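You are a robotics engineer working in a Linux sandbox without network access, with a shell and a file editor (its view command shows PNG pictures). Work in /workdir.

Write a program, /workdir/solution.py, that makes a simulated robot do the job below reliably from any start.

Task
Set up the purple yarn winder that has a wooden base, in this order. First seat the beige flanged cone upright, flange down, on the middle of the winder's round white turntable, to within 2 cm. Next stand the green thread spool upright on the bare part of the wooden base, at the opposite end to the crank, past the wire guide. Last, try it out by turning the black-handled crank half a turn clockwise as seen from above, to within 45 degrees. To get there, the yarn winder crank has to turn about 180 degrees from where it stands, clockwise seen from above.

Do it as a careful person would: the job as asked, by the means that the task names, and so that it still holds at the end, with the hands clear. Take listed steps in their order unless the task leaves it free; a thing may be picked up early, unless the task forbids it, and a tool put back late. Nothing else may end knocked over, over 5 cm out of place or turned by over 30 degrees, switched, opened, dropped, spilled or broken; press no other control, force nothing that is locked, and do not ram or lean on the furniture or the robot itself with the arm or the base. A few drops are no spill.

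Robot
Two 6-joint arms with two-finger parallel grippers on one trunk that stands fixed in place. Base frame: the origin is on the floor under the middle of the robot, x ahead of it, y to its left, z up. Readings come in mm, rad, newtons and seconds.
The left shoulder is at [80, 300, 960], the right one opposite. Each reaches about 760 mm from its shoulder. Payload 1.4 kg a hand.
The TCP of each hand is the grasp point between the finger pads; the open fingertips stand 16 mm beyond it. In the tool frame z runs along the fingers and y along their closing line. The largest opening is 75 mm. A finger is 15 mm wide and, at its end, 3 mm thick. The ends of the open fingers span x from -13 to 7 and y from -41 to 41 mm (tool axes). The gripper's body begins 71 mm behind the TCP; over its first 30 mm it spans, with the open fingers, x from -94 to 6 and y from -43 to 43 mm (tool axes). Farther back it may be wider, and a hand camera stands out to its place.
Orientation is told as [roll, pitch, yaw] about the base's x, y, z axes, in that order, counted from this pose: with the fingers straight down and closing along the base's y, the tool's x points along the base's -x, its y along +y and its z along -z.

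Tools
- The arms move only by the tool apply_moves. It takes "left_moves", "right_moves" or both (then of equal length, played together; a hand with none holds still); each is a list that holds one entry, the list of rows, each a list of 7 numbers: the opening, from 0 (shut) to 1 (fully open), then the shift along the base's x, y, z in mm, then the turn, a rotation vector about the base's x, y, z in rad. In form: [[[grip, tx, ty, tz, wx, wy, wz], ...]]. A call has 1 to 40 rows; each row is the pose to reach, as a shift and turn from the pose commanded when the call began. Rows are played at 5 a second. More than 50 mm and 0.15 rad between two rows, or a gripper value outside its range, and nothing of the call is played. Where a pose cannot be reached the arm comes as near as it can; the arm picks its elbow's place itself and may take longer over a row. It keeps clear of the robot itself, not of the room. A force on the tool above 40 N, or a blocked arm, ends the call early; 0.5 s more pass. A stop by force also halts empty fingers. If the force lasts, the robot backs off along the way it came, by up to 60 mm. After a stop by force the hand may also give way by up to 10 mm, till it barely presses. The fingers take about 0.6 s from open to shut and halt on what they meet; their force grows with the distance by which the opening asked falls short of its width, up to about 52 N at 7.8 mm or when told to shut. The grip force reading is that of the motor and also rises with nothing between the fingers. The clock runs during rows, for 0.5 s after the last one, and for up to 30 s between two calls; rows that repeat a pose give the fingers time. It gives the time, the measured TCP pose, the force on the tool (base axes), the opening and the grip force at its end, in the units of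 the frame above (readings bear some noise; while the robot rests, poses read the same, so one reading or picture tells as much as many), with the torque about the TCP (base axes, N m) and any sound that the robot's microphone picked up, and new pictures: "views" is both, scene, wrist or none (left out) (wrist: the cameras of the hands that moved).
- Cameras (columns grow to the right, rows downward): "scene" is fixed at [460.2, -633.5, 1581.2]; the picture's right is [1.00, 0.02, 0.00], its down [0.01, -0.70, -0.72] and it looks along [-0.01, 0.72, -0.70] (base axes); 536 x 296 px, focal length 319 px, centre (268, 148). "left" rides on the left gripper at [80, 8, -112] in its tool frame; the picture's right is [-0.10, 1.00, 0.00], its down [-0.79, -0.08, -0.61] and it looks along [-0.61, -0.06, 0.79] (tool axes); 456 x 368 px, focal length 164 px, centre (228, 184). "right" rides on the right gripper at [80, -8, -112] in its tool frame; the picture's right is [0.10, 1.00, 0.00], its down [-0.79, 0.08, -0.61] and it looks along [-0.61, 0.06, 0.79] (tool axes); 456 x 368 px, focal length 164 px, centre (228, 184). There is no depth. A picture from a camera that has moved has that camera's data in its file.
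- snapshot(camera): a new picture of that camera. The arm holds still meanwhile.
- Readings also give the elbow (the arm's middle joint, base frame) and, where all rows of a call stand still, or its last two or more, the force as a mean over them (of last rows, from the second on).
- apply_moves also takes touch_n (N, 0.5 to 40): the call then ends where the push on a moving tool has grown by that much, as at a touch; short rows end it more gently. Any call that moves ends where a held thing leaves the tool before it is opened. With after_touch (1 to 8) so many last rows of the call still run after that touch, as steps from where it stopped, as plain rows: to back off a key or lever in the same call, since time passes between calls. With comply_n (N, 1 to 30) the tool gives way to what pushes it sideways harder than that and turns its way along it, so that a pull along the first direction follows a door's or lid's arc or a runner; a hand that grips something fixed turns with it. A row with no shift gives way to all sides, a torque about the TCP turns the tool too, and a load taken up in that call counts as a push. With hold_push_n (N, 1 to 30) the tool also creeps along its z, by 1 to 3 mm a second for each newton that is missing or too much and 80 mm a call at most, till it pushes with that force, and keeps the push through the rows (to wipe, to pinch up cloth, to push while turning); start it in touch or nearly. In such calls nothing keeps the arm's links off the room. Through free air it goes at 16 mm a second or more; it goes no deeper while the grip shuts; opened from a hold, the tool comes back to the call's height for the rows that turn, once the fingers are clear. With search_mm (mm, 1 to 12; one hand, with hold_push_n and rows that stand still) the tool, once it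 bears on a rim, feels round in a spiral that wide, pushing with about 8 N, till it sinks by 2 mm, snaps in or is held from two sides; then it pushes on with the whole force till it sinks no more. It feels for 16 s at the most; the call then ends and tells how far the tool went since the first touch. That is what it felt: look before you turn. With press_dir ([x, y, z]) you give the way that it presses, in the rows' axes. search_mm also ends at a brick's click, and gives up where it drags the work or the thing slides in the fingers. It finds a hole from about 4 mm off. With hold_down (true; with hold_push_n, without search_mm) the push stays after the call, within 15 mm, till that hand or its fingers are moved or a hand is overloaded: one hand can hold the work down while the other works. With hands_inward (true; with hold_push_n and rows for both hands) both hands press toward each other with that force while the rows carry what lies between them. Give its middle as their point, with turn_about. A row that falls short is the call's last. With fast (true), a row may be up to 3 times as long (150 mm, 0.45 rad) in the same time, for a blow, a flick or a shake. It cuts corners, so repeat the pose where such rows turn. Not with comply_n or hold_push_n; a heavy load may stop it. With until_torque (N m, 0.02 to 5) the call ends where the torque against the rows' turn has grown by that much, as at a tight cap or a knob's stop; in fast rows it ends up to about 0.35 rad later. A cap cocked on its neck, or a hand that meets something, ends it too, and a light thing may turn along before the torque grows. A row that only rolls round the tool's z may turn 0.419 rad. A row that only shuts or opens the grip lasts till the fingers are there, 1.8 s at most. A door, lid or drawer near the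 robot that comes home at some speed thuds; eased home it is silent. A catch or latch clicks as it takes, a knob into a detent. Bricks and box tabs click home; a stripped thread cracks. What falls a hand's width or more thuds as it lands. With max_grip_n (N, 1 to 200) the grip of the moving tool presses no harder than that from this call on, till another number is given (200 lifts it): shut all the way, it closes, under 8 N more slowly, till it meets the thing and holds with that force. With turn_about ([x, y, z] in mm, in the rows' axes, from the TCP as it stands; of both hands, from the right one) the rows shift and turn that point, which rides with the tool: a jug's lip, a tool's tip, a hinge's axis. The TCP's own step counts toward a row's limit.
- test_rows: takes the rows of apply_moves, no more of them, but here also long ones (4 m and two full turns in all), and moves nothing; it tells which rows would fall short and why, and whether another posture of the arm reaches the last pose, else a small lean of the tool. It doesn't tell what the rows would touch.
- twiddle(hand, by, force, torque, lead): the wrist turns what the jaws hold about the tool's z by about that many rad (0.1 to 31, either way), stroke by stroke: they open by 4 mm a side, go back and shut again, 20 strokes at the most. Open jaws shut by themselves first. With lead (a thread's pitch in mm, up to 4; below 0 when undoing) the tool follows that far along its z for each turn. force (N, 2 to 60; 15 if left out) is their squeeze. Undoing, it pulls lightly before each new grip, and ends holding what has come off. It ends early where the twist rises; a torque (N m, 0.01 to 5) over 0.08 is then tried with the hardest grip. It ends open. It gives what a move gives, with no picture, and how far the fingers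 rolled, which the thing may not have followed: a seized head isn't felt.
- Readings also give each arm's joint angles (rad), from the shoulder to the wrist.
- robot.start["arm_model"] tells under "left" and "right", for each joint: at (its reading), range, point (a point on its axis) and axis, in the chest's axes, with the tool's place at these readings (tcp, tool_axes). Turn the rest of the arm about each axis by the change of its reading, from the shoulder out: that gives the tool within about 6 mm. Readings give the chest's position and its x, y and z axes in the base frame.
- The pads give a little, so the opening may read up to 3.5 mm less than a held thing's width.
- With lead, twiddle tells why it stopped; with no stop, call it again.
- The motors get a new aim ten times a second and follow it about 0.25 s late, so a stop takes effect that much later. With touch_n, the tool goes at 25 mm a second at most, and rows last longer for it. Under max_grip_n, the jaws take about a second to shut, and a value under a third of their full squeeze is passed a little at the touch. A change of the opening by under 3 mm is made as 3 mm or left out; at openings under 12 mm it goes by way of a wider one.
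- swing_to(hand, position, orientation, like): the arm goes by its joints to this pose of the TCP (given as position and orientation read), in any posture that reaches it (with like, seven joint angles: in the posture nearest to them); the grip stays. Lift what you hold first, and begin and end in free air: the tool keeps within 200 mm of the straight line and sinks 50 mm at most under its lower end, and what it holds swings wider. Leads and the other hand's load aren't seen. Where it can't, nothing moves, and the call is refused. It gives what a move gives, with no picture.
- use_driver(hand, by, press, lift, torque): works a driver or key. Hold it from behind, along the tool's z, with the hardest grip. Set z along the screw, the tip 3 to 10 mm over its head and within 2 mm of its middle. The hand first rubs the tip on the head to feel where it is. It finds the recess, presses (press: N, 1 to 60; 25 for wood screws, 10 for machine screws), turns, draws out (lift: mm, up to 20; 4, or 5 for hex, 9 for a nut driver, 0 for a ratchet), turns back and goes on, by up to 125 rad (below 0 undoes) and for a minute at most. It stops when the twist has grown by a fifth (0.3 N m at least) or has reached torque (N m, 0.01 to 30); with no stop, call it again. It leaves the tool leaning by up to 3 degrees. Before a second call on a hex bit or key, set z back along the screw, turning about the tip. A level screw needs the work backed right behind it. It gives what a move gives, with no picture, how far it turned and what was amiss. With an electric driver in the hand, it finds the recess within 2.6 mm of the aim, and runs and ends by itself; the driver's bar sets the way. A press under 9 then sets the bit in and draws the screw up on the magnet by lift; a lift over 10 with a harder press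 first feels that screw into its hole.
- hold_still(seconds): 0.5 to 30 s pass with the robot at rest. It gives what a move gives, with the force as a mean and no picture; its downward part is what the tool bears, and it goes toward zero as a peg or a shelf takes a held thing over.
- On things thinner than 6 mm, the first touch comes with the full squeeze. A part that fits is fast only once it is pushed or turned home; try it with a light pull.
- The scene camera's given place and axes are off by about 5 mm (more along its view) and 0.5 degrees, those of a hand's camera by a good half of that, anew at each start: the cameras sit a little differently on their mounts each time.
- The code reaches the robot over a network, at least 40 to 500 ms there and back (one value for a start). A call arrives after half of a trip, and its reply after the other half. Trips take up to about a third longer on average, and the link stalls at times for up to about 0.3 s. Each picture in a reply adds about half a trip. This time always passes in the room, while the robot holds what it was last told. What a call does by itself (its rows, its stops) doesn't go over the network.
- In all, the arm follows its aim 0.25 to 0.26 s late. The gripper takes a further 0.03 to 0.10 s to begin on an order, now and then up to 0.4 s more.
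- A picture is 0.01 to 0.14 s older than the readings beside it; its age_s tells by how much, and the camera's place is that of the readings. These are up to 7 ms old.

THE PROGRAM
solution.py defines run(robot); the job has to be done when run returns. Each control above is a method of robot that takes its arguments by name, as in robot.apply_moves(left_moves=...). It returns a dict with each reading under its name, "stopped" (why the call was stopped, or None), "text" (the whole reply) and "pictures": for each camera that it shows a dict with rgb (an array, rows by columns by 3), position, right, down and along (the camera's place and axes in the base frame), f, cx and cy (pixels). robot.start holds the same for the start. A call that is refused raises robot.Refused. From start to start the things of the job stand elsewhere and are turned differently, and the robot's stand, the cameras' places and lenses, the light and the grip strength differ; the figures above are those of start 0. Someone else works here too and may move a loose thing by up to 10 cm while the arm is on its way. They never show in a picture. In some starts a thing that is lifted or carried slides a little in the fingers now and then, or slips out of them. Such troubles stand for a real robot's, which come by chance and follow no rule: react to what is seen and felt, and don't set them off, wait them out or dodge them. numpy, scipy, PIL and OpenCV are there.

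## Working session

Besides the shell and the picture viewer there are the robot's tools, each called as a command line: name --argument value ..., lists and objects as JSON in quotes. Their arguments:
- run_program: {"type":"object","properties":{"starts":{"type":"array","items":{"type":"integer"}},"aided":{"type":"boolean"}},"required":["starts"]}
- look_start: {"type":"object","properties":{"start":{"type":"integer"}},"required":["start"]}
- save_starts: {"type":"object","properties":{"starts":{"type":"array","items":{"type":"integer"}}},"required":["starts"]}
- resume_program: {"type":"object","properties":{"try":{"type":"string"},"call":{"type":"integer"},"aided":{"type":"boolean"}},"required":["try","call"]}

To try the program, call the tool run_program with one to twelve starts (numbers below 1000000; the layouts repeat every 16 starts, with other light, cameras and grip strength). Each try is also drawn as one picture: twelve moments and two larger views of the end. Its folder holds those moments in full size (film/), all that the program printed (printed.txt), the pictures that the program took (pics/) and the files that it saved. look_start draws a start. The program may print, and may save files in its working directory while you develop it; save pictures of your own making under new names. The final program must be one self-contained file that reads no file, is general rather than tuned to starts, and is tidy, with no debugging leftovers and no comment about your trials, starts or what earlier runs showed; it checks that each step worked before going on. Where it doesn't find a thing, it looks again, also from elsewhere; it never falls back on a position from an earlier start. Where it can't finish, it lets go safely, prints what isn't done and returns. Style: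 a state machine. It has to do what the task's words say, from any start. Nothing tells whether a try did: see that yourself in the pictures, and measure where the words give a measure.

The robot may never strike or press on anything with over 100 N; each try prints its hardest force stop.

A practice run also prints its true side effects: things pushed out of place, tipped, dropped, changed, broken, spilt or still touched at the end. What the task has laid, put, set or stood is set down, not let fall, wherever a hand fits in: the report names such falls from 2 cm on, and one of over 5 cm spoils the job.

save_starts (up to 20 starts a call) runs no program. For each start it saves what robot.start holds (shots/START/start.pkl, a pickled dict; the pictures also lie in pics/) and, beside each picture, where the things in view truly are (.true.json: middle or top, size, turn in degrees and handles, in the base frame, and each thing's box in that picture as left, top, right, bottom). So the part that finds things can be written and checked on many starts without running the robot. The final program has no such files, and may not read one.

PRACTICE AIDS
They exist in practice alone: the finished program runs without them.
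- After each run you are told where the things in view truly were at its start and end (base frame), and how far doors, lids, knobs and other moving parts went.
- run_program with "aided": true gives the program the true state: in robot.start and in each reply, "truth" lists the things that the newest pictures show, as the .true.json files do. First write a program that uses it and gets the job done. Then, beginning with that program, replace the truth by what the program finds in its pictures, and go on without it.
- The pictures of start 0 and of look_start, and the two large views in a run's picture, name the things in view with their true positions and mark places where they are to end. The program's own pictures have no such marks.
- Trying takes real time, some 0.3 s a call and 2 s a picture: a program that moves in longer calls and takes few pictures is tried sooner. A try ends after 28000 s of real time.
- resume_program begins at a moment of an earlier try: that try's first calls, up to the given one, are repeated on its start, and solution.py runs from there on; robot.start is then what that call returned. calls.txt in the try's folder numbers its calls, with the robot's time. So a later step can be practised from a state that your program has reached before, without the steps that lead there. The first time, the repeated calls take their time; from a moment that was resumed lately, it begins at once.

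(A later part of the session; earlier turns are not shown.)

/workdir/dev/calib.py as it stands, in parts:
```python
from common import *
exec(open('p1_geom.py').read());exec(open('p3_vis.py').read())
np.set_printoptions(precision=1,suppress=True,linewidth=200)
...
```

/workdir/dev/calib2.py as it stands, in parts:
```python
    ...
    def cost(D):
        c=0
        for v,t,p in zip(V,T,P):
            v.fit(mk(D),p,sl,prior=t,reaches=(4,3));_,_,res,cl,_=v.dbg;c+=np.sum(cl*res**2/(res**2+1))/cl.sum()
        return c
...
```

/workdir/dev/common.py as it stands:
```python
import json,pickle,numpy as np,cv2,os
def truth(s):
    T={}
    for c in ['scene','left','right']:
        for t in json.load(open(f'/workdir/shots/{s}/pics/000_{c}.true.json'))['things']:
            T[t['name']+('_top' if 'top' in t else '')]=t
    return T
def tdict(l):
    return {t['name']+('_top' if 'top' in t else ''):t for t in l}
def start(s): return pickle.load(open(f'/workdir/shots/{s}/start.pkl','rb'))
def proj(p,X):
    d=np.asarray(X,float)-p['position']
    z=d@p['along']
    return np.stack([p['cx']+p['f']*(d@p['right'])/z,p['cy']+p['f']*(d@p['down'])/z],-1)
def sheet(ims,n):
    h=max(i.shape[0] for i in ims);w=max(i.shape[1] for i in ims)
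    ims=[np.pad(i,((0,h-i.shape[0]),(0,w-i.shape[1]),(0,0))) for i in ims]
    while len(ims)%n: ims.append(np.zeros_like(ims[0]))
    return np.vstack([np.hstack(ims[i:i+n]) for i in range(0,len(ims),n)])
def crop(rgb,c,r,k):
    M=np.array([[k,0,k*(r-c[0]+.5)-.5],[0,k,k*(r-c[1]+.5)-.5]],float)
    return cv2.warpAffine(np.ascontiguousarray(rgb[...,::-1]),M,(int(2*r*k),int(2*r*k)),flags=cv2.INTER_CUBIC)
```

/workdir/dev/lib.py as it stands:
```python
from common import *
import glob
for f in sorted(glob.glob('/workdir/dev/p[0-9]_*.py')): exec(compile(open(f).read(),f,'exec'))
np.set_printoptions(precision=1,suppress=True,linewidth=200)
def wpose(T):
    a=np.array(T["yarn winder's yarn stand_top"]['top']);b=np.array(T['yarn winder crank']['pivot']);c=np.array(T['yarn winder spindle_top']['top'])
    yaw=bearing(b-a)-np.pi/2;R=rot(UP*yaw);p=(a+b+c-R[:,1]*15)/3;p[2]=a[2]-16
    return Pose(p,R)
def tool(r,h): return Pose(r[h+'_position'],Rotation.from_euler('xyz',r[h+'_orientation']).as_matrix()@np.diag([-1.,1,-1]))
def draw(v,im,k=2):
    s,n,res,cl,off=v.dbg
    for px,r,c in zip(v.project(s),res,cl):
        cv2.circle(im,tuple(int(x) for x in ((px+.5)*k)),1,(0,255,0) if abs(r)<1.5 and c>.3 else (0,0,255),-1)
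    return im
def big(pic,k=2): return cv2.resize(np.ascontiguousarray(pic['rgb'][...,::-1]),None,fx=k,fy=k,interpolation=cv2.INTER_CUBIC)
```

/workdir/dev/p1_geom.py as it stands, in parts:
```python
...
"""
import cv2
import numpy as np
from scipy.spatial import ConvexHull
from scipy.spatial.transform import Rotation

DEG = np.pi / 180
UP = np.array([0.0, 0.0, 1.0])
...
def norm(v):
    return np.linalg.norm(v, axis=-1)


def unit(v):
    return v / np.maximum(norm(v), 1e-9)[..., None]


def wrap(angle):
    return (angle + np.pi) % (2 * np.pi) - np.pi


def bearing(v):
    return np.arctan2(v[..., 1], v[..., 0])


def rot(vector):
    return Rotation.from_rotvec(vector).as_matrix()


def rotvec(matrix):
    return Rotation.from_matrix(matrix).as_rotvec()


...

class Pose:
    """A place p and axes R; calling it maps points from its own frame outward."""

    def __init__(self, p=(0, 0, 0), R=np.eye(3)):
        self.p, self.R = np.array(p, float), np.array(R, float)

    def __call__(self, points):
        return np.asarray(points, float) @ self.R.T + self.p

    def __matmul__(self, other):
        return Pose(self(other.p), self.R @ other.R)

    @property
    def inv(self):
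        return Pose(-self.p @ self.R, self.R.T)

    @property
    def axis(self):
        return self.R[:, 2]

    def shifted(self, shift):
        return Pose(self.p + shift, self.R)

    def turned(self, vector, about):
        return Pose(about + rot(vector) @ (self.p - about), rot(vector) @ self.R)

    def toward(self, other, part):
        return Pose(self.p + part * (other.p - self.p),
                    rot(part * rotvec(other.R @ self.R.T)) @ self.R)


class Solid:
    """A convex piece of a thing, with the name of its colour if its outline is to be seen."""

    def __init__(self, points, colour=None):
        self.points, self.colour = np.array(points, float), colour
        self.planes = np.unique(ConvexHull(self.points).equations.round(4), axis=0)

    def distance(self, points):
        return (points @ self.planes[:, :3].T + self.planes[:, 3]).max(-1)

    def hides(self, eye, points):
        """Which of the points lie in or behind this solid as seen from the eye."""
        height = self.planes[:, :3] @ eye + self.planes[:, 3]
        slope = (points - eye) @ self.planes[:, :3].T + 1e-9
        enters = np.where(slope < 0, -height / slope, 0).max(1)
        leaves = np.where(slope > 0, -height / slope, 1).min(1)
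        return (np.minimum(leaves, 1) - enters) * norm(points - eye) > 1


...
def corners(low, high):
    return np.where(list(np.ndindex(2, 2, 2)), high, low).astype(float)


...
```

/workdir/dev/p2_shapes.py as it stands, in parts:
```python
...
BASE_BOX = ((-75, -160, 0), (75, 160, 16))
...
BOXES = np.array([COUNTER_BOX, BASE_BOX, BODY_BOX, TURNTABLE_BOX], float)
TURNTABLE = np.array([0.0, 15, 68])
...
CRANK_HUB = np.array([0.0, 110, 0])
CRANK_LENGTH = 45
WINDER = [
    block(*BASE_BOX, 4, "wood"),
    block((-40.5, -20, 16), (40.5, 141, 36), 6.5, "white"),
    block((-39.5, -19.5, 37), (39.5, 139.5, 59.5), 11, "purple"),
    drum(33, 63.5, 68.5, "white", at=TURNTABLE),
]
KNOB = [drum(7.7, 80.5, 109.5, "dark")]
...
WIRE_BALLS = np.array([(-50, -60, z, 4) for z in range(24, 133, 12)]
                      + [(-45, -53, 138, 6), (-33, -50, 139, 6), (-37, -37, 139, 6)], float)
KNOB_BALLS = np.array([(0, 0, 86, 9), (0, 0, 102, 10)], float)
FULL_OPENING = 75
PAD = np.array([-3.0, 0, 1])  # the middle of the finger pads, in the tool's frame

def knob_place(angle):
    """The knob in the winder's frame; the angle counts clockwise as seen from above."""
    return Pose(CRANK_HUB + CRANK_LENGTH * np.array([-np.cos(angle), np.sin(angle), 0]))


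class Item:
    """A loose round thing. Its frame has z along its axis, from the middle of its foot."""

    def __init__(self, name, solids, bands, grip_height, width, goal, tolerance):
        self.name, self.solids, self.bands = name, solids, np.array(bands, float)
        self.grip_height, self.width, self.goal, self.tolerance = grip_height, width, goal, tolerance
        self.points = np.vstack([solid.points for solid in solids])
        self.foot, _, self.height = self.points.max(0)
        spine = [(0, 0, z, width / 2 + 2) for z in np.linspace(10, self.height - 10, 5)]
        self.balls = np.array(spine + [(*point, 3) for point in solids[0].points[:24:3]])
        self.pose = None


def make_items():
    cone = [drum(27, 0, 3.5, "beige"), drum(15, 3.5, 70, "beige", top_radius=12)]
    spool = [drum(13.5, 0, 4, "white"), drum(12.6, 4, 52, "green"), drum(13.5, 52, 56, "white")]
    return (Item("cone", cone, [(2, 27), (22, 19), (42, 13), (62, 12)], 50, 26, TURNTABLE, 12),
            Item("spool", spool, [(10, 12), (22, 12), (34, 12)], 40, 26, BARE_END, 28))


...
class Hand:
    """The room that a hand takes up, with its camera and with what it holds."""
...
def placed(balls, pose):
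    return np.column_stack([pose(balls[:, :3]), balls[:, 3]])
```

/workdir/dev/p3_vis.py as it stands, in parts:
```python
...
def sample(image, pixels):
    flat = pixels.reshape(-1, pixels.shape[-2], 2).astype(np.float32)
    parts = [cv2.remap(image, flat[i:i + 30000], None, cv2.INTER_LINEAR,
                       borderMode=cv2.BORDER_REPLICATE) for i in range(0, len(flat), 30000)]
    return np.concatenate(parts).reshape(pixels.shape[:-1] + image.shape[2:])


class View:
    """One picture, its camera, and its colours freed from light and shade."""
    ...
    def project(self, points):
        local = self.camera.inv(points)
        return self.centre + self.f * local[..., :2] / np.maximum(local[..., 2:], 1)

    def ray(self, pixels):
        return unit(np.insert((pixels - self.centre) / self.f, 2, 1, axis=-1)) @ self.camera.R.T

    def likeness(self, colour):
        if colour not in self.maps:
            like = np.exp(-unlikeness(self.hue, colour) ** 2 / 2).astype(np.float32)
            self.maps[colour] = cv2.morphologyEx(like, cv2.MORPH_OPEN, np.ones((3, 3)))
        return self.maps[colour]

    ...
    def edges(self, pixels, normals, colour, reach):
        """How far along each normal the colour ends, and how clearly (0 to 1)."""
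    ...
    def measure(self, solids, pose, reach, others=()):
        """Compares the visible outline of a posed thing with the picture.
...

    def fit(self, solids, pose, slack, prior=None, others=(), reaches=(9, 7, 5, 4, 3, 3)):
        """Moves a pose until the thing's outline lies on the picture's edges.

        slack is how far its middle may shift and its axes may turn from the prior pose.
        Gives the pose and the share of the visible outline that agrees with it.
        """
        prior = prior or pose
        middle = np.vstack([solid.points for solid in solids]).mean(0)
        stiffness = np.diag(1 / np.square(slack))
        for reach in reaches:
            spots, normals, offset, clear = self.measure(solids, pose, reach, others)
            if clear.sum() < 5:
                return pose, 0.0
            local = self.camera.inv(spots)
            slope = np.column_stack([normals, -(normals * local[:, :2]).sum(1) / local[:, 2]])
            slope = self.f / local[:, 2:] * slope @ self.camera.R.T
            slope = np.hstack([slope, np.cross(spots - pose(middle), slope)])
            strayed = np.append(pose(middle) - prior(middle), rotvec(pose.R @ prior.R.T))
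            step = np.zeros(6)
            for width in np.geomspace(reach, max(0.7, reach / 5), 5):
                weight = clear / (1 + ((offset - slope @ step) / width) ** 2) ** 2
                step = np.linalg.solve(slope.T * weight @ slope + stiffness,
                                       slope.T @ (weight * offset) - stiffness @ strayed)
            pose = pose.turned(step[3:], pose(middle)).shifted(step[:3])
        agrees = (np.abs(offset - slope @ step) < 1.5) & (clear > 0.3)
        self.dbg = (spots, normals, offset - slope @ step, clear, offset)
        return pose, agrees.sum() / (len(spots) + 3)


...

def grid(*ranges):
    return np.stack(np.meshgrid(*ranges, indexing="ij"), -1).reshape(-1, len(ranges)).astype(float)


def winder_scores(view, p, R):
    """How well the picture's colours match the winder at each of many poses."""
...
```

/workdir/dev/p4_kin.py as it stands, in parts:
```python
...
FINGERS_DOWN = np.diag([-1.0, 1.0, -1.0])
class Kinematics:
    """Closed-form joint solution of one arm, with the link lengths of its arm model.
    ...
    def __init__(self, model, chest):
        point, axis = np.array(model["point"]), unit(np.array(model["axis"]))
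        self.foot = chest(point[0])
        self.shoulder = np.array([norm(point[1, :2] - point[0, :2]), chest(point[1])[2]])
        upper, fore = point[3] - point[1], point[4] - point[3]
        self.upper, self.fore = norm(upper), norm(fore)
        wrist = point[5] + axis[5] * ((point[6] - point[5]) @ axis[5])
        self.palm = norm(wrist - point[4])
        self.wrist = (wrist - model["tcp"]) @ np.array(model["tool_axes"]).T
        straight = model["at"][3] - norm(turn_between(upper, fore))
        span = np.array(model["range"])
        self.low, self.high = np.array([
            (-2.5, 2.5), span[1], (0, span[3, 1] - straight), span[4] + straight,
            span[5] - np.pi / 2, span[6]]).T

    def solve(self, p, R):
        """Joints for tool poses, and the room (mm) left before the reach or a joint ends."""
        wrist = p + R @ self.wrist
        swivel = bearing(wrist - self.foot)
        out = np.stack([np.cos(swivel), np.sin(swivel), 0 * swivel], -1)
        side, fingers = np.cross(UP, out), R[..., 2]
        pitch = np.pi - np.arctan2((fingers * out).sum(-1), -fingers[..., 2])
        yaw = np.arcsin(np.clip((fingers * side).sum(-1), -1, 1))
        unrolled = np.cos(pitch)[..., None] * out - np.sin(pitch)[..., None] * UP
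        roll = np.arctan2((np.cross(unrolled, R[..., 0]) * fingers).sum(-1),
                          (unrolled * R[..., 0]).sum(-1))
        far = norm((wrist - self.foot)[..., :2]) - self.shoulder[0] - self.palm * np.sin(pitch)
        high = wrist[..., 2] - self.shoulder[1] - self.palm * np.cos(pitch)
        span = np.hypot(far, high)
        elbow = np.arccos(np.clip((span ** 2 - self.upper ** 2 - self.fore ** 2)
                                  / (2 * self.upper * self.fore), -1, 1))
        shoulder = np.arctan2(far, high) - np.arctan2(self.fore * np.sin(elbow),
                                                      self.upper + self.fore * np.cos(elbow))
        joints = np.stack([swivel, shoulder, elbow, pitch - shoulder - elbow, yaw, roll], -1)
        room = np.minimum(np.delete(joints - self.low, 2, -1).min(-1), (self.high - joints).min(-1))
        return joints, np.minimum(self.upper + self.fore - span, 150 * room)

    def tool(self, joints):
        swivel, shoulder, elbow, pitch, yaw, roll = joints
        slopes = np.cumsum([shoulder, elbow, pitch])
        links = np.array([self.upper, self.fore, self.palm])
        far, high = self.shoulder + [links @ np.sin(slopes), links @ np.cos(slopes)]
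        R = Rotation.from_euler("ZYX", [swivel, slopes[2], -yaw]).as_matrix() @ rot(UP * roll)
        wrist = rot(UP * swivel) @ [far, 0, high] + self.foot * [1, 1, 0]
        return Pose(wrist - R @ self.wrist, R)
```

View /workdir/dev/v.png

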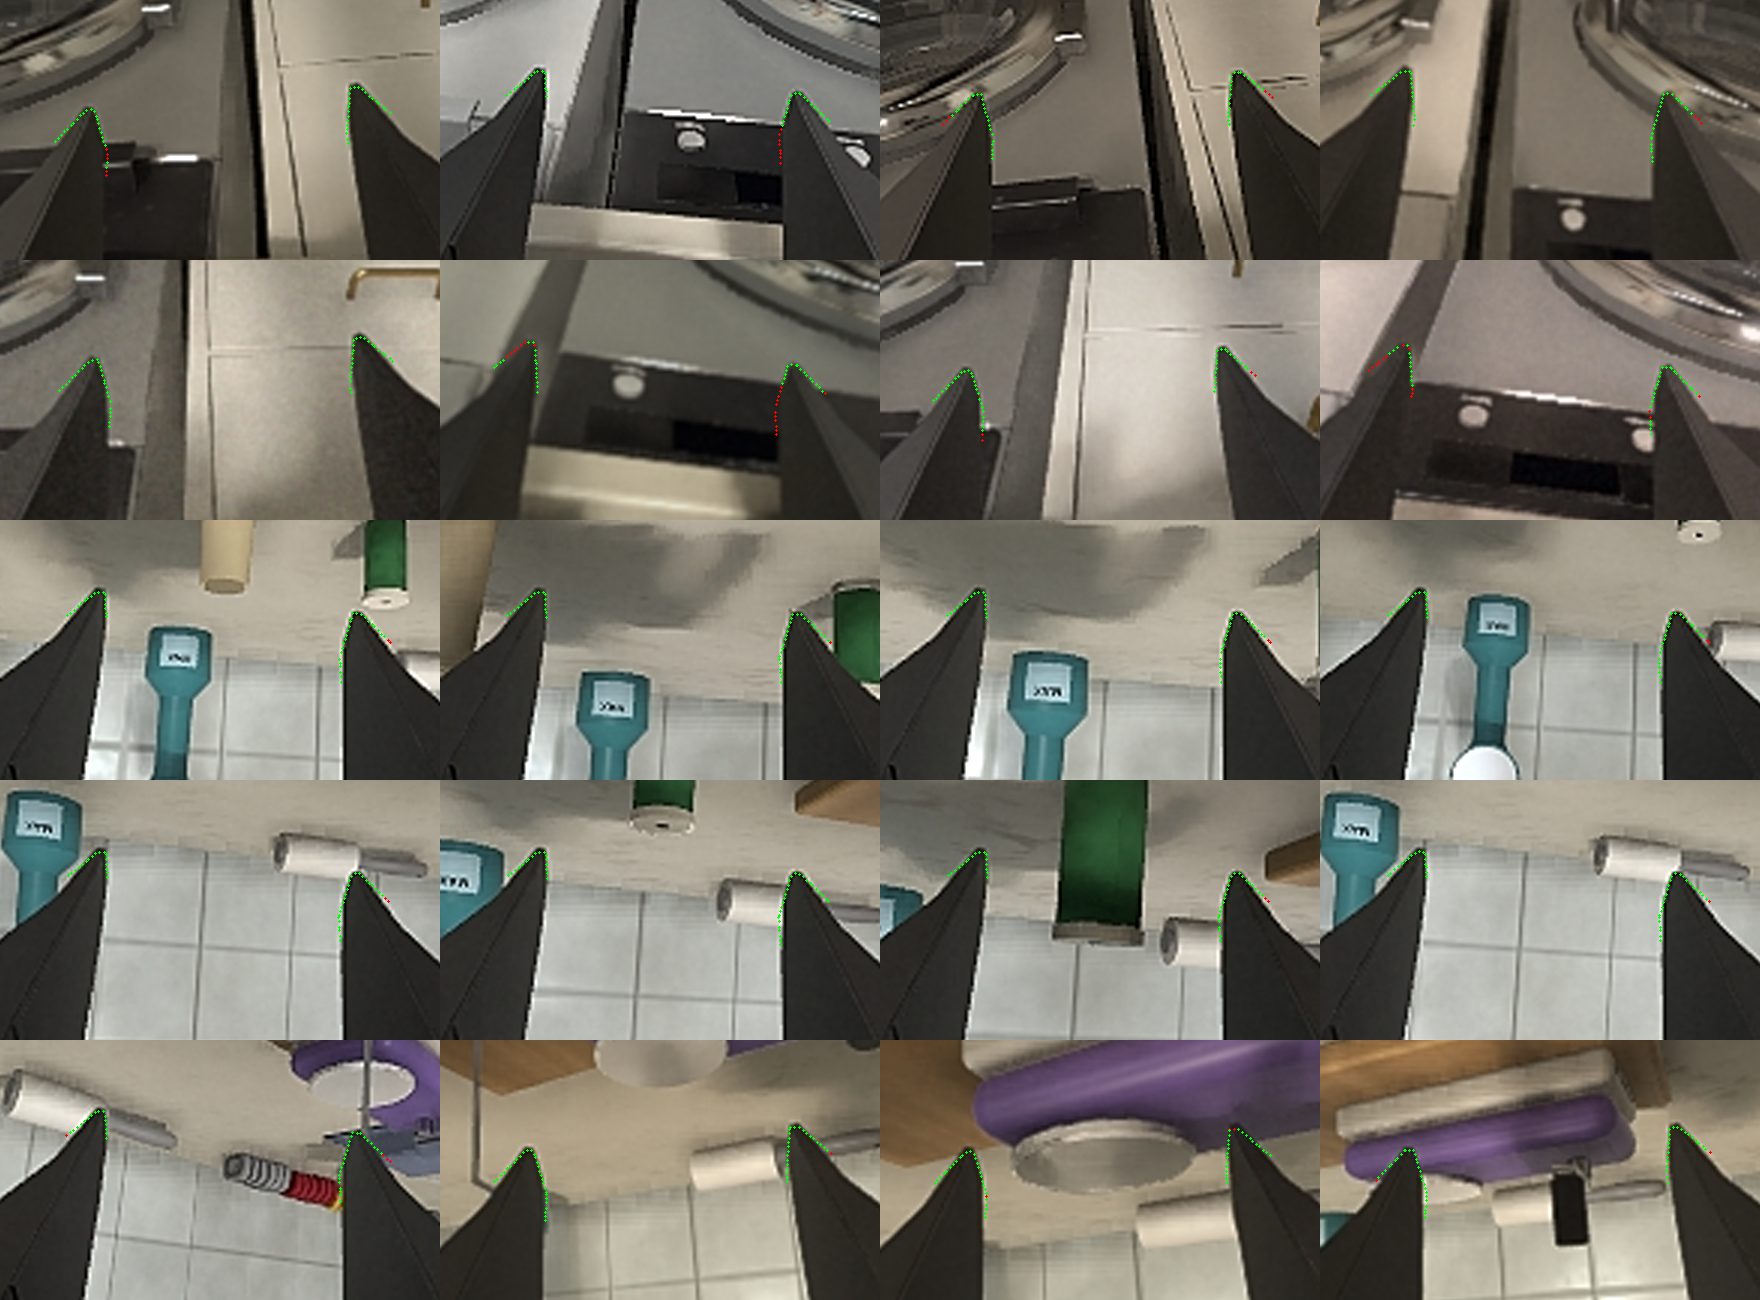

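```bash
cd /workdir/dev && mkdir -p old && cp p*.py old/ && python3 -c "import scipy,numpy,cv2,sys;print(scipy.__version__,numpy.__version__,cv2.__version__,sys.version)" && python3 - <<'E'
import re
s=open('p1_geom.py').read()
a=s.index('class Pose:');b=s.index('class Solid:')
s=s[:a]+'''class Pose:
    """A place p with axes R, or an array of them. Calling it maps points out of its frame."""

    def __init__(self, p=(0, 0, 0), R=np.eye(3)):
        p, R = np.asarray(p, float), np.asarray(R, float)
        shape = np.broadcast_shapes(p.shape[:-1], R.shape[:-2])
        self.p, self.R = np.broadcast_to(p, shape + (3,)), np.broadcast_to(R, shape + (3, 3))

    def __call__(self, points):
        origin = self.p[..., None, :] if np.ndim(points) > 1 else self.p
        return origin + points @ np.swapaxes(self.R, -1, -2)

    def __matmul__(self, other):
        return Pose(self.p + (self.R @ other.p[..., None])[..., 0], self.R @ other.R)

    def __getitem__(self, index):
        return Pose(self.p[index], self.R[index])

    @property
    def inv(self):
        return Pose(R=np.swapaxes(self.R, -1, -2)) @ Pose(-self.p)

    @property
    def axis(self):
        return self.R[..., 2]

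    def shifted(self, shift):
        return Pose(self.p + shift, self.R)

    def turned(self, vector, about):
        return Pose(about, rot(vector)) @ self.shifted(-about)

    def toward(self, other, part):
        return Pose(self.p + part * (other.p - self.p),
                    rot(part * rotvec(other.R @ self.R.T)) @ self.R)


'''+s[b:]
s=s.replace('import cv2\n','from collections import Counter\nfrom enum import Enum, auto\n\nimport cv2\n').replace('from scipy.spatial import ConvexHull\n','from scipy.sparse import coo_matrix\nfrom scipy.sparse.csgraph import dijkstra\nfrom scipy.spatial import ConvexHull, cKDTree\n')
s=s.replace('''    return Rotation.from_rotvec(vector).as_matrix()''','''    return Rotation.from_rotvec(np.array(vector)).as_matrix()''').replace('Rotation.from_matrix(matrix)','Rotation.from_matrix(np.array(matrix))')
s=s.replace('''def rot(vector):''','''def grid(*ranges):
    return np.stack(np.meshgrid(*ranges, indexing="ij"), -1).reshape(-1, len(ranges)).astype(float)


def rot(vector):''')
open('p1_geom.py','w').write(s)

s=open('p3_vis.py').read()
a=s.index('    def fit(self');
s=s[:a]+'''    def fit(self, solids, pose, slack, others=(), reaches=(9, 7, 5, 4, 3, 3), prior=None, pivot=None):
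        """Moves a pose until the thing's outline lies on the picture's edges.

        slack is how far the pivot (its middle, if none is given) may shift and its axes may turn
        from the prior pose. Gives the pose and the share of the visible outline that agrees.
        """
        prior = prior or pose
        if pivot is None:
            pivot = np.vstack([solid.points for solid in solids]).mean(0)
        stiffness = np.diag(1 / np.square(slack))
        for reach in reaches:
            spots, normals, offset, clear = self.measure(solids, pose, reach, others)
            if clear.sum() < 5:
                return pose, 0.0
            local = self.camera.inv(spots)
            slope = np.column_stack([normals, -(normals * local[:, :2]).sum(1) / local[:, 2]])
            slope = self.f / local[:, 2:] * slope @ self.camera.R.T
            slope = np.hstack([slope, np.cross(spots - pose(pivot), slope)])
            strayed = np.append(pose(pivot) - prior(pivot), rotvec(pose.R @ prior.R.T))
            step = np.zeros(6)
            for width in np.geomspace(reach, max(0.7, reach / 5), 5):
                weight = clear / (1 + ((offset - slope @ step) / width) ** 2) ** 2
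                step = np.linalg.solve(slope.T * weight @ slope + stiffness,
                                       slope.T @ (weight * offset) - stiffness @ strayed)
            pose = pose.turned(step[3:], pose(pivot)).shifted(step[:3])
        agrees = (np.abs(offset - slope @ step) < 1.5) & (clear > 0.3)
        self.dbg = (spots, normals, offset - slope @ step, clear, offset)  # DEV
        return pose, agrees.sum() / (len(spots) + 3)


def peaks(scores, places, count, apart):
    """Indices of the best scores whose places lie apart."""
    scores, found = scores.copy(), []
    while len(found) < count and len(scores) and scores.max() > 0.2:
        found.append(scores.argmax())
        scores[norm(places - places[found[-1]]) < apart] = 0
    return found


def winder_scores(view, poses):
    """How well the picture's colours match the winder at each of many poses."""
    def mean(colour, points):
        pixels = view.project(poses(points))
        free = sample(view.free, pixels)
        return (sample(view.likeness(colour), pixels) * free).sum(1) / (free.sum(1) + 0.3 * len(points))

    wood = np.vstack([grid([-60, 0, 60], [-145, -110, -75], [16]), grid([-62, 62], [-30, 60, 145], [16])])
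    around = np.vstack([grid([-95, 95], [-140, -70, 0, 70], [8]), grid([-50, 0, 50], [-182], [8])])
    purple = np.vstack([grid([-25, 0, 25], [62, 85, 128], [58]), grid([-34, 34], [-12, 45, 90], [50])])
    return (mean("wood", wood) - mean("wood", around) + mean("purple", purple)
            - mean("purple", TURNTABLE + grid([-14, 14], [-14, 14], [0])) / 2)


def find_winder(view, lean):
    """Searches a whole picture for the winder; lean is how far the camera may be out of level."""
    _, _, stats, middles = cv2.connectedComponentsWithStats(
        (view.likeness("purple") * view.free > 0.6).astype(np.uint8))
    best, best_share = None, 0.55
    for patch in 1 + np.argsort(-stats[1:, cv2.CC_STAT_AREA])[:4]:
        distance = view.f * np.sqrt(7500 / stats[patch, cv2.CC_STAT_AREA])
        tries = grid(distance * np.geomspace(0.5, 1.5, 16), np.arange(0, 360, 6) * DEG, [30, 55, 80, 105])
        poses = (Pose(view.camera.p + tries[:, :1] * view.ray(middles[patch]), rot(tries[:, 1:2] * UP))
                 @ Pose(-tries[:, 2:] * [0, 1, 0] - 50 * UP))
        for k in peaks(winder_scores(view, poses) - 0.4, poses.p, 2, 40):
            pose, share = view.fit(WINDER, poses[k], [200, 200, 200, lean, lean, 1],
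                                   reaches=(12, 9, 7, 5, 4, 3, 3))
            if share > best_share:
                best, best_share = pose, share
    return best


def track_winder(view, others):
    """Where the winder seems to be, in a picture whose camera is roughly known in its frame."""
    if len(view.measure(WINDER, Pose(), 3, others)[0]) < 70:
        return None
    slack = [4] * 3 + [1.2 * DEG] * 3
    pose, share = view.fit(WINDER, Pose(), slack, others, pivot=view.camera.p)
    if share < 0.75:
        swings = grid(*[np.arange(-12, 12.5) * DEG] * 2, np.array([-4, 0, 4]) * DEG)
        poses = Pose().turned(swings @ view.camera.R.T, view.camera.p)
        again = view.fit(WINDER, poses[winder_scores(view, poses).argmax()], slack, others,
                         (16, 14, 12, 9, 7, 5, 4, 3, 3), Pose(), view.camera.p)
        pose, share = max((pose, share), again, key=lambda fit: fit[1])
    return pose if share > 0.6 else None


def item_scores(view, item, poses):
    """How well the item's colour fills its outline, and ends there, at each of many poses."""
    heights, radii = item.bands.T
    spine = poses(heights[:, None] * UP)
    sight = spine - view.camera.p
    across = unit(np.cross(poses.axis[:, None], sight))
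    inner = 0.55 * radii[:, None] * across
    outer = (radii + 3 + 2 * norm(sight) / view.f)[..., None] * across
    like = view.likeness(item.solids[1].colour) * view.free
    inside = sample(like, view.project(np.hstack([spine, spine + inner, spine - inner])))
    outside = sample(like, view.project(np.hstack([spine + outer, spine - outer])))
    return inside.mean(1) - outside.mean(1)


def find_item(view, item, spots, height_slack, others):
    """The pose in which the picture shows the item at rest near one of the spots, or None."""
    poses = Pose(on_surface(spots))
    slack = [10, 10, height_slack, 1e-3, 1e-3, 1e-3]
    best, best_merit = None, 0.65
    for k in peaks(item_scores(view, item, poses), poses.p, 4, 25):
        widest = 4 + 6 * view.f // norm(poses.p[k] - view.camera.p)
        pose, share = view.fit(item.solids, poses[k], slack, others, np.minimum([10, 7, 5, 4, 3], widest))
        merit = share + item_scores(view, item, pose[None])[0] / 2
        if merit > best_merit and abs(pose.p[2] - poses.p[k, 2]) < 3 * height_slack + 3:
            best, best_merit = pose, merit
    view.merit = best_merit  # DEV
    return best


def find_knob(view, angles, others):
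    """The pose of the crank's knob near one of these crank angles, or None."""
    def agreement(pose):
        spots, _, offset, clear = view.measure(KNOB, pose, 5, others)
        return (clear / (1 + (offset / 2) ** 2)).sum() / (len(spots) + 5)

    guess = max(map(knob_place, angles), key=agreement)
    knob, share = view.fit(KNOB, guess, [3, 3, 2, 1e-3, 1e-3, 1e-3], others, (6, 4, 3))
    return knob if share > 0.5 else None


'''
open('p3_vis.py','w').write(s)

s=open('p2_shapes.py').read()
a=s.index('def knob_place');b=s.index('class Item')
s=s[:a]+'''def on_surface(points):
    """The points, put down on what lies under them."""
    flat = points[..., None, :2]
    over = ((flat >= BOXES[:, 0, :2]) & (flat <= BOXES[:, 1, :2])).all(-1)
    return points * [1, 1, 0] + (over * BOXES[:, 1, 2]).max(-1)[..., None] * UP


def knob_place(angle):
    """The knob's pose at a crank angle, which counts clockwise as seen from above."""
    return Pose(CRANK_HUB + CRANK_LENGTH * np.stack([-np.cos(angle), np.sin(angle), 0 * angle], -1))


def crank_angle(knob):
    return wrap(np.pi - bearing(knob.p - CRANK_HUB))


'''+s[b:]
s=s.rstrip()+'\n\n\n'
open('p2_shapes.py','w').write(s)

s=open('p4_kin.py').read()
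s=s.replace('''    def solve(self, p, R):
        """Joints for tool poses, and the room (mm) left before the reach or a joint ends."""
        wrist = p + R @ self.wrist
''','''    def solve(self, poses):
        """Joints for tool poses, and the room (mm) left before the reach or a joint ends."""
        wrist, R = poses(self.wrist), poses.R
''').replace("(0, span[3, 1] - straight)","(0.08, span[3, 1] - straight)").replace('''    def tool(self, joints):
        swivel, shoulder, elbow, pitch, yaw, roll = joints
''','''    def tool(self, joints):
        """The tool's pose at the joint angles within range that are nearest to these."""
        swivel, shoulder, elbow, pitch, yaw, roll = np.clip(joints, self.low + 0.02, self.high - 0.02)
''')
open('p4_kin.py','w').write(s)
E
cat > p5_arm.py <<'E'
class Interrupted(Exception):
    """A step did not go as planned, and the job has to take stock before it goes on."""


class Arm:
    """One soft arm. Its poses are true ones, in the winder's frame once that is known."""

    LAG = np.array([0.13, 0.6, 0.4, 0.3, 0.2, 0.3]) * DEG  # by which friction holds each joint back

    def __init__(self, robot, side):
        self.robot, self.side, self.reply = robot, side, robot.start
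        chest = Pose(robot.start["chest position"], np.transpose(robot.start["chest axes"]))
        self.kinematics = Kinematics(robot.start["arm_model"][side], chest)
        self.mount = self.read.inv @ View(robot.start["pictures"][side]).camera
        self.frame = self.twist = Pose()  # true pose = frame @ pose as read @ twist
        self.sighted = False
        self.command, self.opening = self.read, FULL_OPENING
        self.rest_heading = bearing(self.read.p - self.foot) + (15 if side == "left" else -15) * DEG

    @property
    def read(self):
        turn = Rotation.from_euler("xyz", self.reply[self.side + "_orientation"]).as_matrix()
        return Pose(self.reply[self.side + "_position"], turn @ FINGERS_DOWN)

    @property
    def pose(self):
        return self.frame @ self.read @ self.twist

    @property
    def foot(self):
        return self.frame(self.kinematics.foot)

    @property
    def width(self):
        return self.reply[self.side + "_grip_width"]

    def solve(self, poses):
        return self.kinematics.solve(self.frame.inv @ poses @ self.twist.inv)

    def correct(self, pose):
        """Takes note that the tool truly has this pose."""
        turn = rotvec((self.frame @ self.read).R.T @ pose.R)
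        self.twist = Pose().turned(turn, self.kinematics.wrist)
        self.frame = self.frame.shifted(pose.p - self.pose.p)

    def lookout(self, heading):
        """A high, drawn-in pose that overlooks the counter; the heading is the robot's."""
        place = self.kinematics.foot * [1, 1, 0] + rot(heading * UP) @ [330, 0, self.kinematics.shoulder[1] + 100]
        return self.frame @ Pose(place, aim(heading, 40 * DEG)) @ self.twist

    def play(self, commands, **options):
        """Sends poses to the robot as they are, one to a row."""
        for first in range(0, len(commands), 40):
            line = [self.command] + commands[first:first + 40]
            rows = [np.r_[self.opening / FULL_OPENING, pose.p - self.command.p,
                          rotvec(pose.R @ self.command.R.T)].tolist() for pose in line[1:]]
            self.reply = self.robot.apply_moves(**{self.side + "_moves": [rows]}, **options)
            self.command = line[-1]
            if "out of reach" in self.reply["text"]:
                self.command = self.read
            elif self.reply["stopped"]:
                passed = [pose for a, b in zip(line, line[1:]) for pose in between(a, b, 3)]
                self.command = min(passed, key=lambda pose: norm(pose.p - self.read.p))
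            if self.reply["stopped"]:
                raise Interrupted(self.reply["stopped"])

    def move(self, *goals, step=30):
        """Goes straight from pose to pose, with each joint's aim ahead by its lag."""
        last = self.kinematics.solve(self.read)[0]
        lead = self.kinematics.solve(self.command)[0] - last
        commands = [self.command]
        for a, b in zip([self.pose, *goals], goals):
            for pose in between(a, b, step):
                joints = self.solve(pose)[0]
                change, last = joints - last, joints
                lead += (self.LAG * np.sign(change) - lead) * np.minimum(np.abs(change) / (0.12 * DEG), 1)
                commands += between(commands[-1], self.kinematics.tool(joints + lead), 48)
        self.play(commands[1:] + commands[-1:])

    def settle(self, goal):
        """Moves slowly to a pose and makes up for what it misses it by."""
        self.move(goal, step=10)
        for _ in range(2):
            miss = goal.p - self.pose.p
            if norm(miss) > 2.5:
                self.play([self.command.shifted(np.clip(miss, -8, 8))] * 2)

    def grip(self, opening, force):
        self.opening = opening
        self.play([self.command] * 2, max_grip_n=force)


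def between(a, b, step):
    """Poses along the straight way from a to b, at most one step apart."""
    span = max(norm(b.p - a.p), 330 * norm(rotvec(b.R @ a.R.T)))
    count = max(1, int(np.ceil(span / step)))
    return [a.toward(b, (k + 1) / count) for k in range(count)]


def aim(heading, tilt):
    """Tool axes with the fingers leaning from straight down toward a heading."""
    angles = np.stack(np.broadcast_arrays(-tilt, heading), -1)
    return Rotation.from_euler("yz", angles).as_matrix() @ FINGERS_DOWN


E
cat > p6_plan.py <<'E'
# ---------------------------------------------------------------- planning

TAKE_OPENING, RELEASE_OPENING, KNOB_OPENING = 66, 50, 44
AZIMUTHS = Pose(R=rot(np.arange(0, 360, 4)[:, None] * DEG * UP))


def shortfall(value, wanted, scale):
    return (np.maximum(wanted - value, 0) / scale) ** 2


def hover(poses):
    """From where the open hand goes in to these poses, and to where it backs out."""
    return poses.shifted(30 * UP - 55 * poses.axis)


def clearance(hand, poses, balls):
    """The gap between the hand at each pose and the counter, the winder and these balls."""
    spots = poses(hand.balls[:, :3])[:, :, None]
    to_boxes = np.maximum(BOXES[:, 0] - spots, spots - BOXES[:, 1]).max(-1).min(-1) - hand.balls[:, 3]
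    local = poses.inv(balls[:, :3])
    return np.hstack([to_boxes] + [solid.distance(local) - balls[:, 3] for solid in hand.solids]).min(1)


def pose_costs(arm, opening, poses, balls):
    """How awkward each pose is for the arm to work at: infinite if out of reach or blocked."""
    joints, room = arm.solve(poses)
    reached = (room > 2) & (arm.solve(hover(poses))[1] > 2)
    hand, near = Hand(opening, arm.mount.p), poses[reached]
    gap = np.minimum.reduce([clearance(hand, near.shifted(part * (hover(near).p - near.p)), balls)
                             for part in (0, 0.4, 1)])
    costs = np.full(room.shape, np.inf)
    costs[reached] = np.where(gap > 3, shortfall(gap, 24, 8), np.inf)
    return costs + shortfall(room, 15, 10) + (joints[..., 4] / 0.7) ** 2 + (joints[..., 5] / 1.5) ** 2


def grasps(item):
    """Tool poses in the item's frame that hold it across its axis, with the cost of each."""
    tilt, short = grid(np.arange(21, 73, 3) * DEG, [0, 4, 8]).T
    on_axis = Pose((item.grip_height + 0.7 * short[:, None]) * UP, aim(0, tilt))
    return on_axis @ Pose(-PAD - short[:, None] * UP), ((tilt - 45 * DEG) / 0.45) ** 2 + (short / 4) ** 2


def best_azimuths(arm, opening, place, holds, balls):
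    """For each way to hold an item at a place: the best tool pose round its axis, and its cost."""
    poses = place @ AZIMUTHS @ holds[:, None]
    costs = pose_costs(arm, opening, poses, balls)
    return poses[np.arange(len(costs)), costs.argmin(1)], costs.min(1)


def relay_places(known_spots, balls):
    """Free places on the counter, between the winder and the spots where things have stood."""
    ground = np.vstack([corners(*BASE_BOX), *known_spots])[:, :2]
    planes = ConvexHull(ground).equations
    spots = grid(np.arange(-110, 120, 28), [-290, -245, -205, 205, 245, 290], [0])
    inside = (spots[:, :2] @ planes[:, :2].T + planes[:, 2]).max(1) < 5
    free = (norm(spots[:, None, :2] - balls[:, :2]) - balls[:, 3]).min(1) > 55
    return [Pose(spot) for spot in spots[inside & free]]


def plan_transfer(arms, item, relays, balls):
    """The arm that is to take the item now and the place to bring it to, or None.

    The place is the item's goal, or else a relay place from which the goal is within reach.
    """
    holds, hold_costs = grasps(item)

    def costs(place, opening):
        return np.array([best_azimuths(arm, opening, place, holds, balls)[1] for arm in arms])

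    take = costs(item.pose, TAKE_OPENING) + hold_costs
    put = costs(Pose(item.goal), RELEASE_OPENING)
    options = [((take + put).min(1), Pose(item.goal))]
    detour = 3 + 3 * item.moves
    if options[0][0].min() > take.min() + put.min() + detour:
        for place in relays:
            there = costs(place, TAKE_OPENING)
            options.append(((take + there).min(1) + (there + put + hold_costs).min() + detour, place))
    by_arm, place = min(options, key=lambda option: option[0].min())
    item.options = options  # DEV
    return (arms[by_arm.argmin()], place) if np.isfinite(by_arm.min()) else None


def plan_grasp(arm, item, place, balls):
    """The tool pose at which to take the item so that it can be put at the place, or None."""
    holds, costs = grasps(item)
    poses, take = best_azimuths(arm, TAKE_OPENING, item.pose, holds, balls)
    costs = costs + take + best_azimuths(arm, RELEASE_OPENING, place, holds, balls)[1]
    return poses[costs.argmin()] if np.isfinite(costs.min()) else None


def plan_stroke(arms, angles, balls):
    """The arm, and its tool pose in the knob's frame, to lead the knob through these angles."""
    heading, tilt = grid(np.arange(0, 360, 5) * DEG, np.arange(35, 76, 5) * DEG).T
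    holds = Pose(99 * UP, aim(heading, tilt)) @ Pose(-PAD)
    poses = knob_place(angles) @ holds[:, None]
    costs = np.array([pose_costs(arm, KNOB_OPENING, poses, balls).max(1) for arm in arms])
    costs += ((tilt - 50 * DEG) / 0.3) ** 2
    which, hold = np.unravel_index(costs.argmin(), costs.shape)
    return (arms[which], holds[hold]) if np.isfinite(costs.min()) else None


def plan_route(arm, hand, goal, balls, low):
    """Tool poses from here to the goal, bent inward and upward so as to keep clear of things.

    With low, the way keeps near the surface, as suits a thing that is being carried.
    """
    start = arm.pose
    count = len(between(start, goal, 20))

    def poses_at(cells):
        line = start.toward(goal, cells[:, :1] / count)
        return line.shifted(15 * cells[:, 1:2] * unit((arm.foot - line.p) * [1, 1, 0]) + 12 * cells[:, 2:] * UP)

    cells = grid(np.arange(count + 1), np.arange(-3, 11), np.arange(-5, 13))
    poses = poses_at(cells)
    price = (1 + shortfall(clearance(hand, poses, balls), 22 if low else 40, 3 if low else 6)
             + shortfall(arm.solve(poses)[1], 2, 2))
    if low:
        price += (poses.p - on_surface(poses.p))[:, 2] / 40
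    a, b = cKDTree(cells).query_pairs(1.8, output_type="ndarray").T
    lengths = (norm(poses.p[a] - poses.p[b]) + 5 * norm(cells[a] - cells[b])) * (price[a] + price[b])
    first, last = (norm(cells - [k, 0, 0]).argmin() for k in (0, count))
    _, onward = dijkstra(coo_matrix((lengths, (a, b)), (len(cells),) * 2).tocsr(), directed=False,
                         indices=last, return_predecessors=True)
    way = [first]
    while way[-1] != last:
        way.append(onward[way[-1]])
    way = cells[way]
    way[1:-1] = (way[:-2] + way[1:-1] + way[2:]) / 3
    return list(poses_at(way[1:]))


E
cat > z.py <<'E'
from lib import *
import time
class Rb: pass
for s in range(16):
    T=truth(s);W=wpose(T);rb=Rb();rb.start=start(s)
    arms=[Arm(rb,h) for h in('left','right')]
    if s in (0,4,9): print([(a.read.p,rotvec(a.read.R@FINGERS_DOWN)/DEG,a.kinematics.shoulder,a.solve(a.lookout(a.rest_heading))[1]) for a in arms])
    for a in arms: a.frame=W.inv
    items=make_items()
    for it,n in zip(items,('yarn cone','thread spool')): it.pose=Pose(W.inv(np.array(T[n]['centre']))*[1,1,0]);it.moves=0
    known=[it.pose.p for it in items]
    def balls(wo,knob=True): return np.vstack([WIRE_BALLS]+[placed(KNOB_BALLS,knob_place(0.))]*knob+[placed(i.balls,i.pose) for i in items if i is not wo])
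    def d(a,P,op,B): return f"h{bearing(P.axis)/DEG:.0f} t{np.arccos(-P.axis[2])/DEG:.0f} z{P.p[2]:.0f} room{a.solve(P)[1]:.0f} gap{clearance(Hand(op,a.mount.p),P[None],B)[0]:.0f}"
    for it in items:
        for k in range(3):
            t=time.time();B=balls(it);pl=plan_transfer(arms,it,relay_places(known,B),B)
            if not pl: print(s,it.name,'NONE');break
            a,place=pl;g=plan_grasp(a,it,place,B);hold=it.pose.inv@g;P,c=best_azimuths(a,RELEASE_OPENING,place,hold[None],B)
            print(s,it.name,a.side,it.pose.p[:2].round(),'->',place.p[:2],d(a,g,TAKE_OPENING,B),'|',d(a,P[0],RELEASE_OPENING,B),it.options[0][0],round(min(o[0].min() for o in it.options),1),len(it.options),f'{time.time()-t:.1f}s')
            it.pose=place;it.moves+=1
            if norm(place.p-it.goal)<1:break
    B=balls(None,False);a,h=plan_stroke(arms,np.linspace(0,190,6)*DEG,B);print(s,'crank',a.side,d(a,knob_place(np.pi)@h,44,B))
E
python3 z.py
```

```text
1.16.1 2.3.5 4.12.0 3.13.15 (main, Aug  5 2026, 12:25:43) [GCC 15.3.0]
[(array([398. , 297.5, 884.7]), array([-0.4, -0.2, -0.5]), array([ 20. , 960.1]), np.float64(102.78507222533372)), (array([ 393.1, -302.3,  884.4]), array([-0.2,  0.8,  0. ]), array([ 20. , 960.1]), np.float64(102.82371429777221))]
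0 cone right [ -37. -358.] -> [ -54. -205.] h4 t39 z49 room111 gap32 | h40 t39 z49 room91 gap22 [inf 9.4] 4.3 2 0.4s
0 cone left [ -54. -205.] -> [ 0. 15.] h-44 t51 z48 room16 gap23 | h-40 t51 z116 room40 gap20 [0.6 9.4] 0.6 1 0.2s
0 spool right [   5. -258.] -> [   0. -114.] h12 t54 z38 room127 gap23 | h44 t54 z54 room72 gap22 [inf 0.4] 0.4 1 0.4s
0 crank left h-10 t50 z97 room37 gap22
1 cone right [ -42. -340.] -> [ -54. -245.] h8 t45 z49 room67 gap32 | h16 t45 z49 room57 gap32 [inf inf] 4.2 19 1.1s
1 cone left [ -54. -245.] -> [ 0. 15.] h-36 t57 z48 room9 gap25 | h-40 t57 z116 room34 gap20 [1.2 inf] 1.2 1 0.3s
1 spool right [ 111. -404.] -> [   0. -114.] h0 t66 z47 room10 gap3 | h28 t66 z63 room43 gap19 [ inf 12.2] 12.2 1 0.1s
1 crank left h-5 t55 z97 room25 gap22
2 cone left [-111. -260.] -> [ 0. 15.] h-44 t51 z48 room18 gap33 | h-40 t51 z116 room19 gap20 [0.7 8.9] 0.7 1 0.4s
2 spool right [  25. -249.] -> [   0. -114.] h16 t54 z38 room118 gap23 | h44 t54 z54 room80 gap22 [inf 0.3] 0.3 1 0.4s
2 crank left h-5 t50 z97 room15 gap22
3 cone right [  17. -209.] -> [ -54. -205.] h44 t39 z49 room21 gap21 | h36 t39 z49 room91 gap21 [inf 8.4] 5.0 12 1.3s
3 cone left [ -54. -205.] -> [ 0. 15.] h-44 t57 z48 room10 gap24 | h-40 t57 z116 room44 gap20 [0.9 8.4] 0.9 1 0.2s
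3 spool right [  19. -382.] -> [   0. -114.] h-4 t54 z38 room117 gap23 | h44 t54 z54 room73 gap22 [inf 0.5] 0.5 1 0.4s
3 crank left h-10 t50 z97 room19 gap22
[(array([398. , 297.7, 885.6]), array([-0.3, -0.4, -0.5]), array([ 20. , 960.1]), np.float64(102.79742683409395)), (array([  87.5, -641. ,  985.4]), array([-0.5, -0.2, -0.2]), array([ 20. , 960.1]), np.float64(102.7923853199913))]
4 cone right [ -51. -385.] -> [ 0. 15.] h-24 t36 z49 room130 gap32 | h44 t36 z117 room105 gap22 [inf 0.2] 0.2 1 0.4s
4 spool right [ 131. -338.] -> [   0. -114.] h-12 t54 z38 room169 gap23 | h44 t54 z54 room113 gap22 [inf 0.7] 0.7 1 0.5s
4 crank right h35 t40 z98 room57 gap21
5 cone left [ -80. -387.] -> [ 0. 15.] h-52 t63 z52 room11 gap14 | h-36 t63 z120 room121 gap22 [3.5 inf] 3.5 17 1.6s
5 spool right [  -2. -413.] -> [   0. -114.] h4 t54 z38 room95 gap23 | h40 t54 z54 room7 gap20 [inf 1.1] 1.1 1 0.2s
5 crank left h-5 t50 z97 room65 gap22
6 cone right [ -63. -337.] -> [ -54. -205.] h4 t39 z49 room60 gap32 | h40 t39 z49 room19 gap22 [inf inf] 4.4 9 0.8s
6 cone left [ -54. -205.] -> [ 0. 15.] h-44 t54 z48 room19 gap23 | h-40 t54 z116 room37 gap20 [0.7 inf] 0.7 1 0.2s
6 spool right [  44. -299.] -> [   0. -114.] h8 t57 z38 room33 gap17 | h40 t57 z54 room14 gap22 [inf 1.3] 1.3 1 0.1s
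6 crank left h-10 t50 z97 room22 gap22
7 cone right [ -75. -393.] -> [ -54. -205.] h-4 t39 z49 room116 gap32 | h36 t39 z49 room74 gap21 [ inf 18.5] 4.2 5 0.7s
7 cone left [ -54. -205.] -> [ 0. 15.] h-44 t54 z48 room25 gap23 | h-40 t54 z116 room64 gap20 [ 0.6 18.5] 0.6 1 0.3s
7 spool right [  -5. -285.] -> [   0. -114.] h8 t54 z38 room117 gap23 | h44 t54 z54 room54 gap22 [inf 0.5] 0.5 1 0.3s
7 crank left h-15 t50 z97 room52 gap22
8 cone right [ -49. -340.] -> [ -54. -205.] h4 t39 z49 room45 gap32 | h40 t39 z49 room16 gap22 [inf inf] 4.4 10 0.7s
8 cone left [ -54. -205.] -> [ 0. 15.] h-44 t54 z48 room15 gap23 | h-40 t54 z116 room34 gap20 [0.7 inf] 0.7 1 0.2s
8 spool right [  49. -281.] -> [   0. -114.] h8 t57 z38 room21 gap17 | h36 t57 z54 room13 gap19 [inf 1.4] 1.4 1 0.1s
8 crank left h-10 t50 z97 room19 gap22
[(array([399.4, 300.8, 884.4]), array([ 0.5, -0.5, -0.5]), array([ 20. , 959.9]), np.float64(102.79750643878836)), (array([ 160.2, -540.8,  887.9]), array([-1. , -0.1, -0.1]), array([ 20. , 959.9]), np.float64(102.7323670505187))]
9 cone right [ -53. -249.] -> [ 0. 15.] h8 t36 z49 room146 gap32 | h44 t36 z117 room39 gap22 [inf 0.2] 0.2 1 0.3s
9 spool right [  11. -369.] -> [   0. -114.] h-8 t54 z38 room127 gap23 | h44 t54 z54 room154 gap22 [inf 0.5] 0.5 1 0.4s
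9 crank right h5 t60 z97 room31 gap23
10 cone left [ -97. -231.] -> [ 0. 15.] h-40 t54 z48 room22 gap32 | h-36 t54 z116 room17 gap19 [0.8 inf] 0.8 1 0.2s
10 spool right [ 104. -372.] -> [   0. -114.] h4 t57 z38 room16 gap17 | h40 t57 z54 room42 gap22 [inf 1.3] 1.3 1 0.3s
10 crank left h-5 t55 z97 room16 gap22
11 cone right [ -82. -380.] -> [ -82. -205.] h0 t39 z49 room62 gap32 | h36 t39 z49 room28 gap22 [inf inf] 5.0 8 1.1s
11 cone left [ -82. -205.] -> [ 0. 15.] h-36 t60 z53 room21 gap22 | h-32 t60 z121 room13 gap20 [1.9 inf] 1.9 1 0.2s
11 spool right [  29. -200.] -> [   0. -114.] h16 t60 z43 room19 gap13 | h32 t60 z59 room11 gap20 [inf 3.8] 3.8 1 0.1s
11 crank left h-5 t65 z97 room21 gap24
12 cone right [  93. -230.] -> [ 0. 15.] h8 t54 z53 room42 gap34 | h44 t54 z121 room12 gap6 [inf 6.3] 6.3 17 1.7s
12 spool right [  -3. -401.] -> [   0. -114.] h-8 t54 z38 room136 gap23 | h44 t54 z54 room81 gap22 [inf 0.5] 0.5 1 0.3s
12 crank left h-15 t60 z97 room26 gap23
13 cone right [ -60. -282.] -> [ -54. -205.] h12 t39 z49 room105 gap32 | h40 t39 z49 room73 gap22 [inf inf] 5.8 8 0.9s
13 cone left [ -54. -205.] -> [ 0. 15.] h-36 t60 z53 room8 gap22 | h-36 t60 z121 room26 gap21 [2.2 inf] 2.2 1 0.2s
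13 spool right [  38. -304.] -> [   0. -114.] h8 t54 z38 room84 gap23 | h44 t54 z54 room53 gap22 [inf 0.4] 0.4 1 0.2s
13 crank left h-10 t60 z97 room22 gap23
14 cone left [-104. -298.] -> [ 0. 15.] h-48 t57 z48 room16 gap25 | h-40 t57 z116 room56 gap20 [0.8 inf] 0.8 1 0.5s
14 spool right [  44. -218.] -> [   0. -114.] h20 t54 z38 room47 gap22 | h44 t54 z54 room37 gap22 [inf 0.4] 0.4 1 0.3s
14 crank left h-5 t50 z97 room29 gap22
15 cone left [   4. -223.] -> [ 0. 15.] h-32 t60 z48 room12 gap17 | h-36 t60 z116 room72 gap19 [1.8 inf] 1.8 1 0.2s
15 spool right [  72. -431.] -> [   0. -114.] h0 t60 z43 room26 gap14 | h36 t60 z59 room13 gap23 [inf  3.] 3.0 1 0.1s
15 crank left h-5 t50 z97 room27 gap22
```

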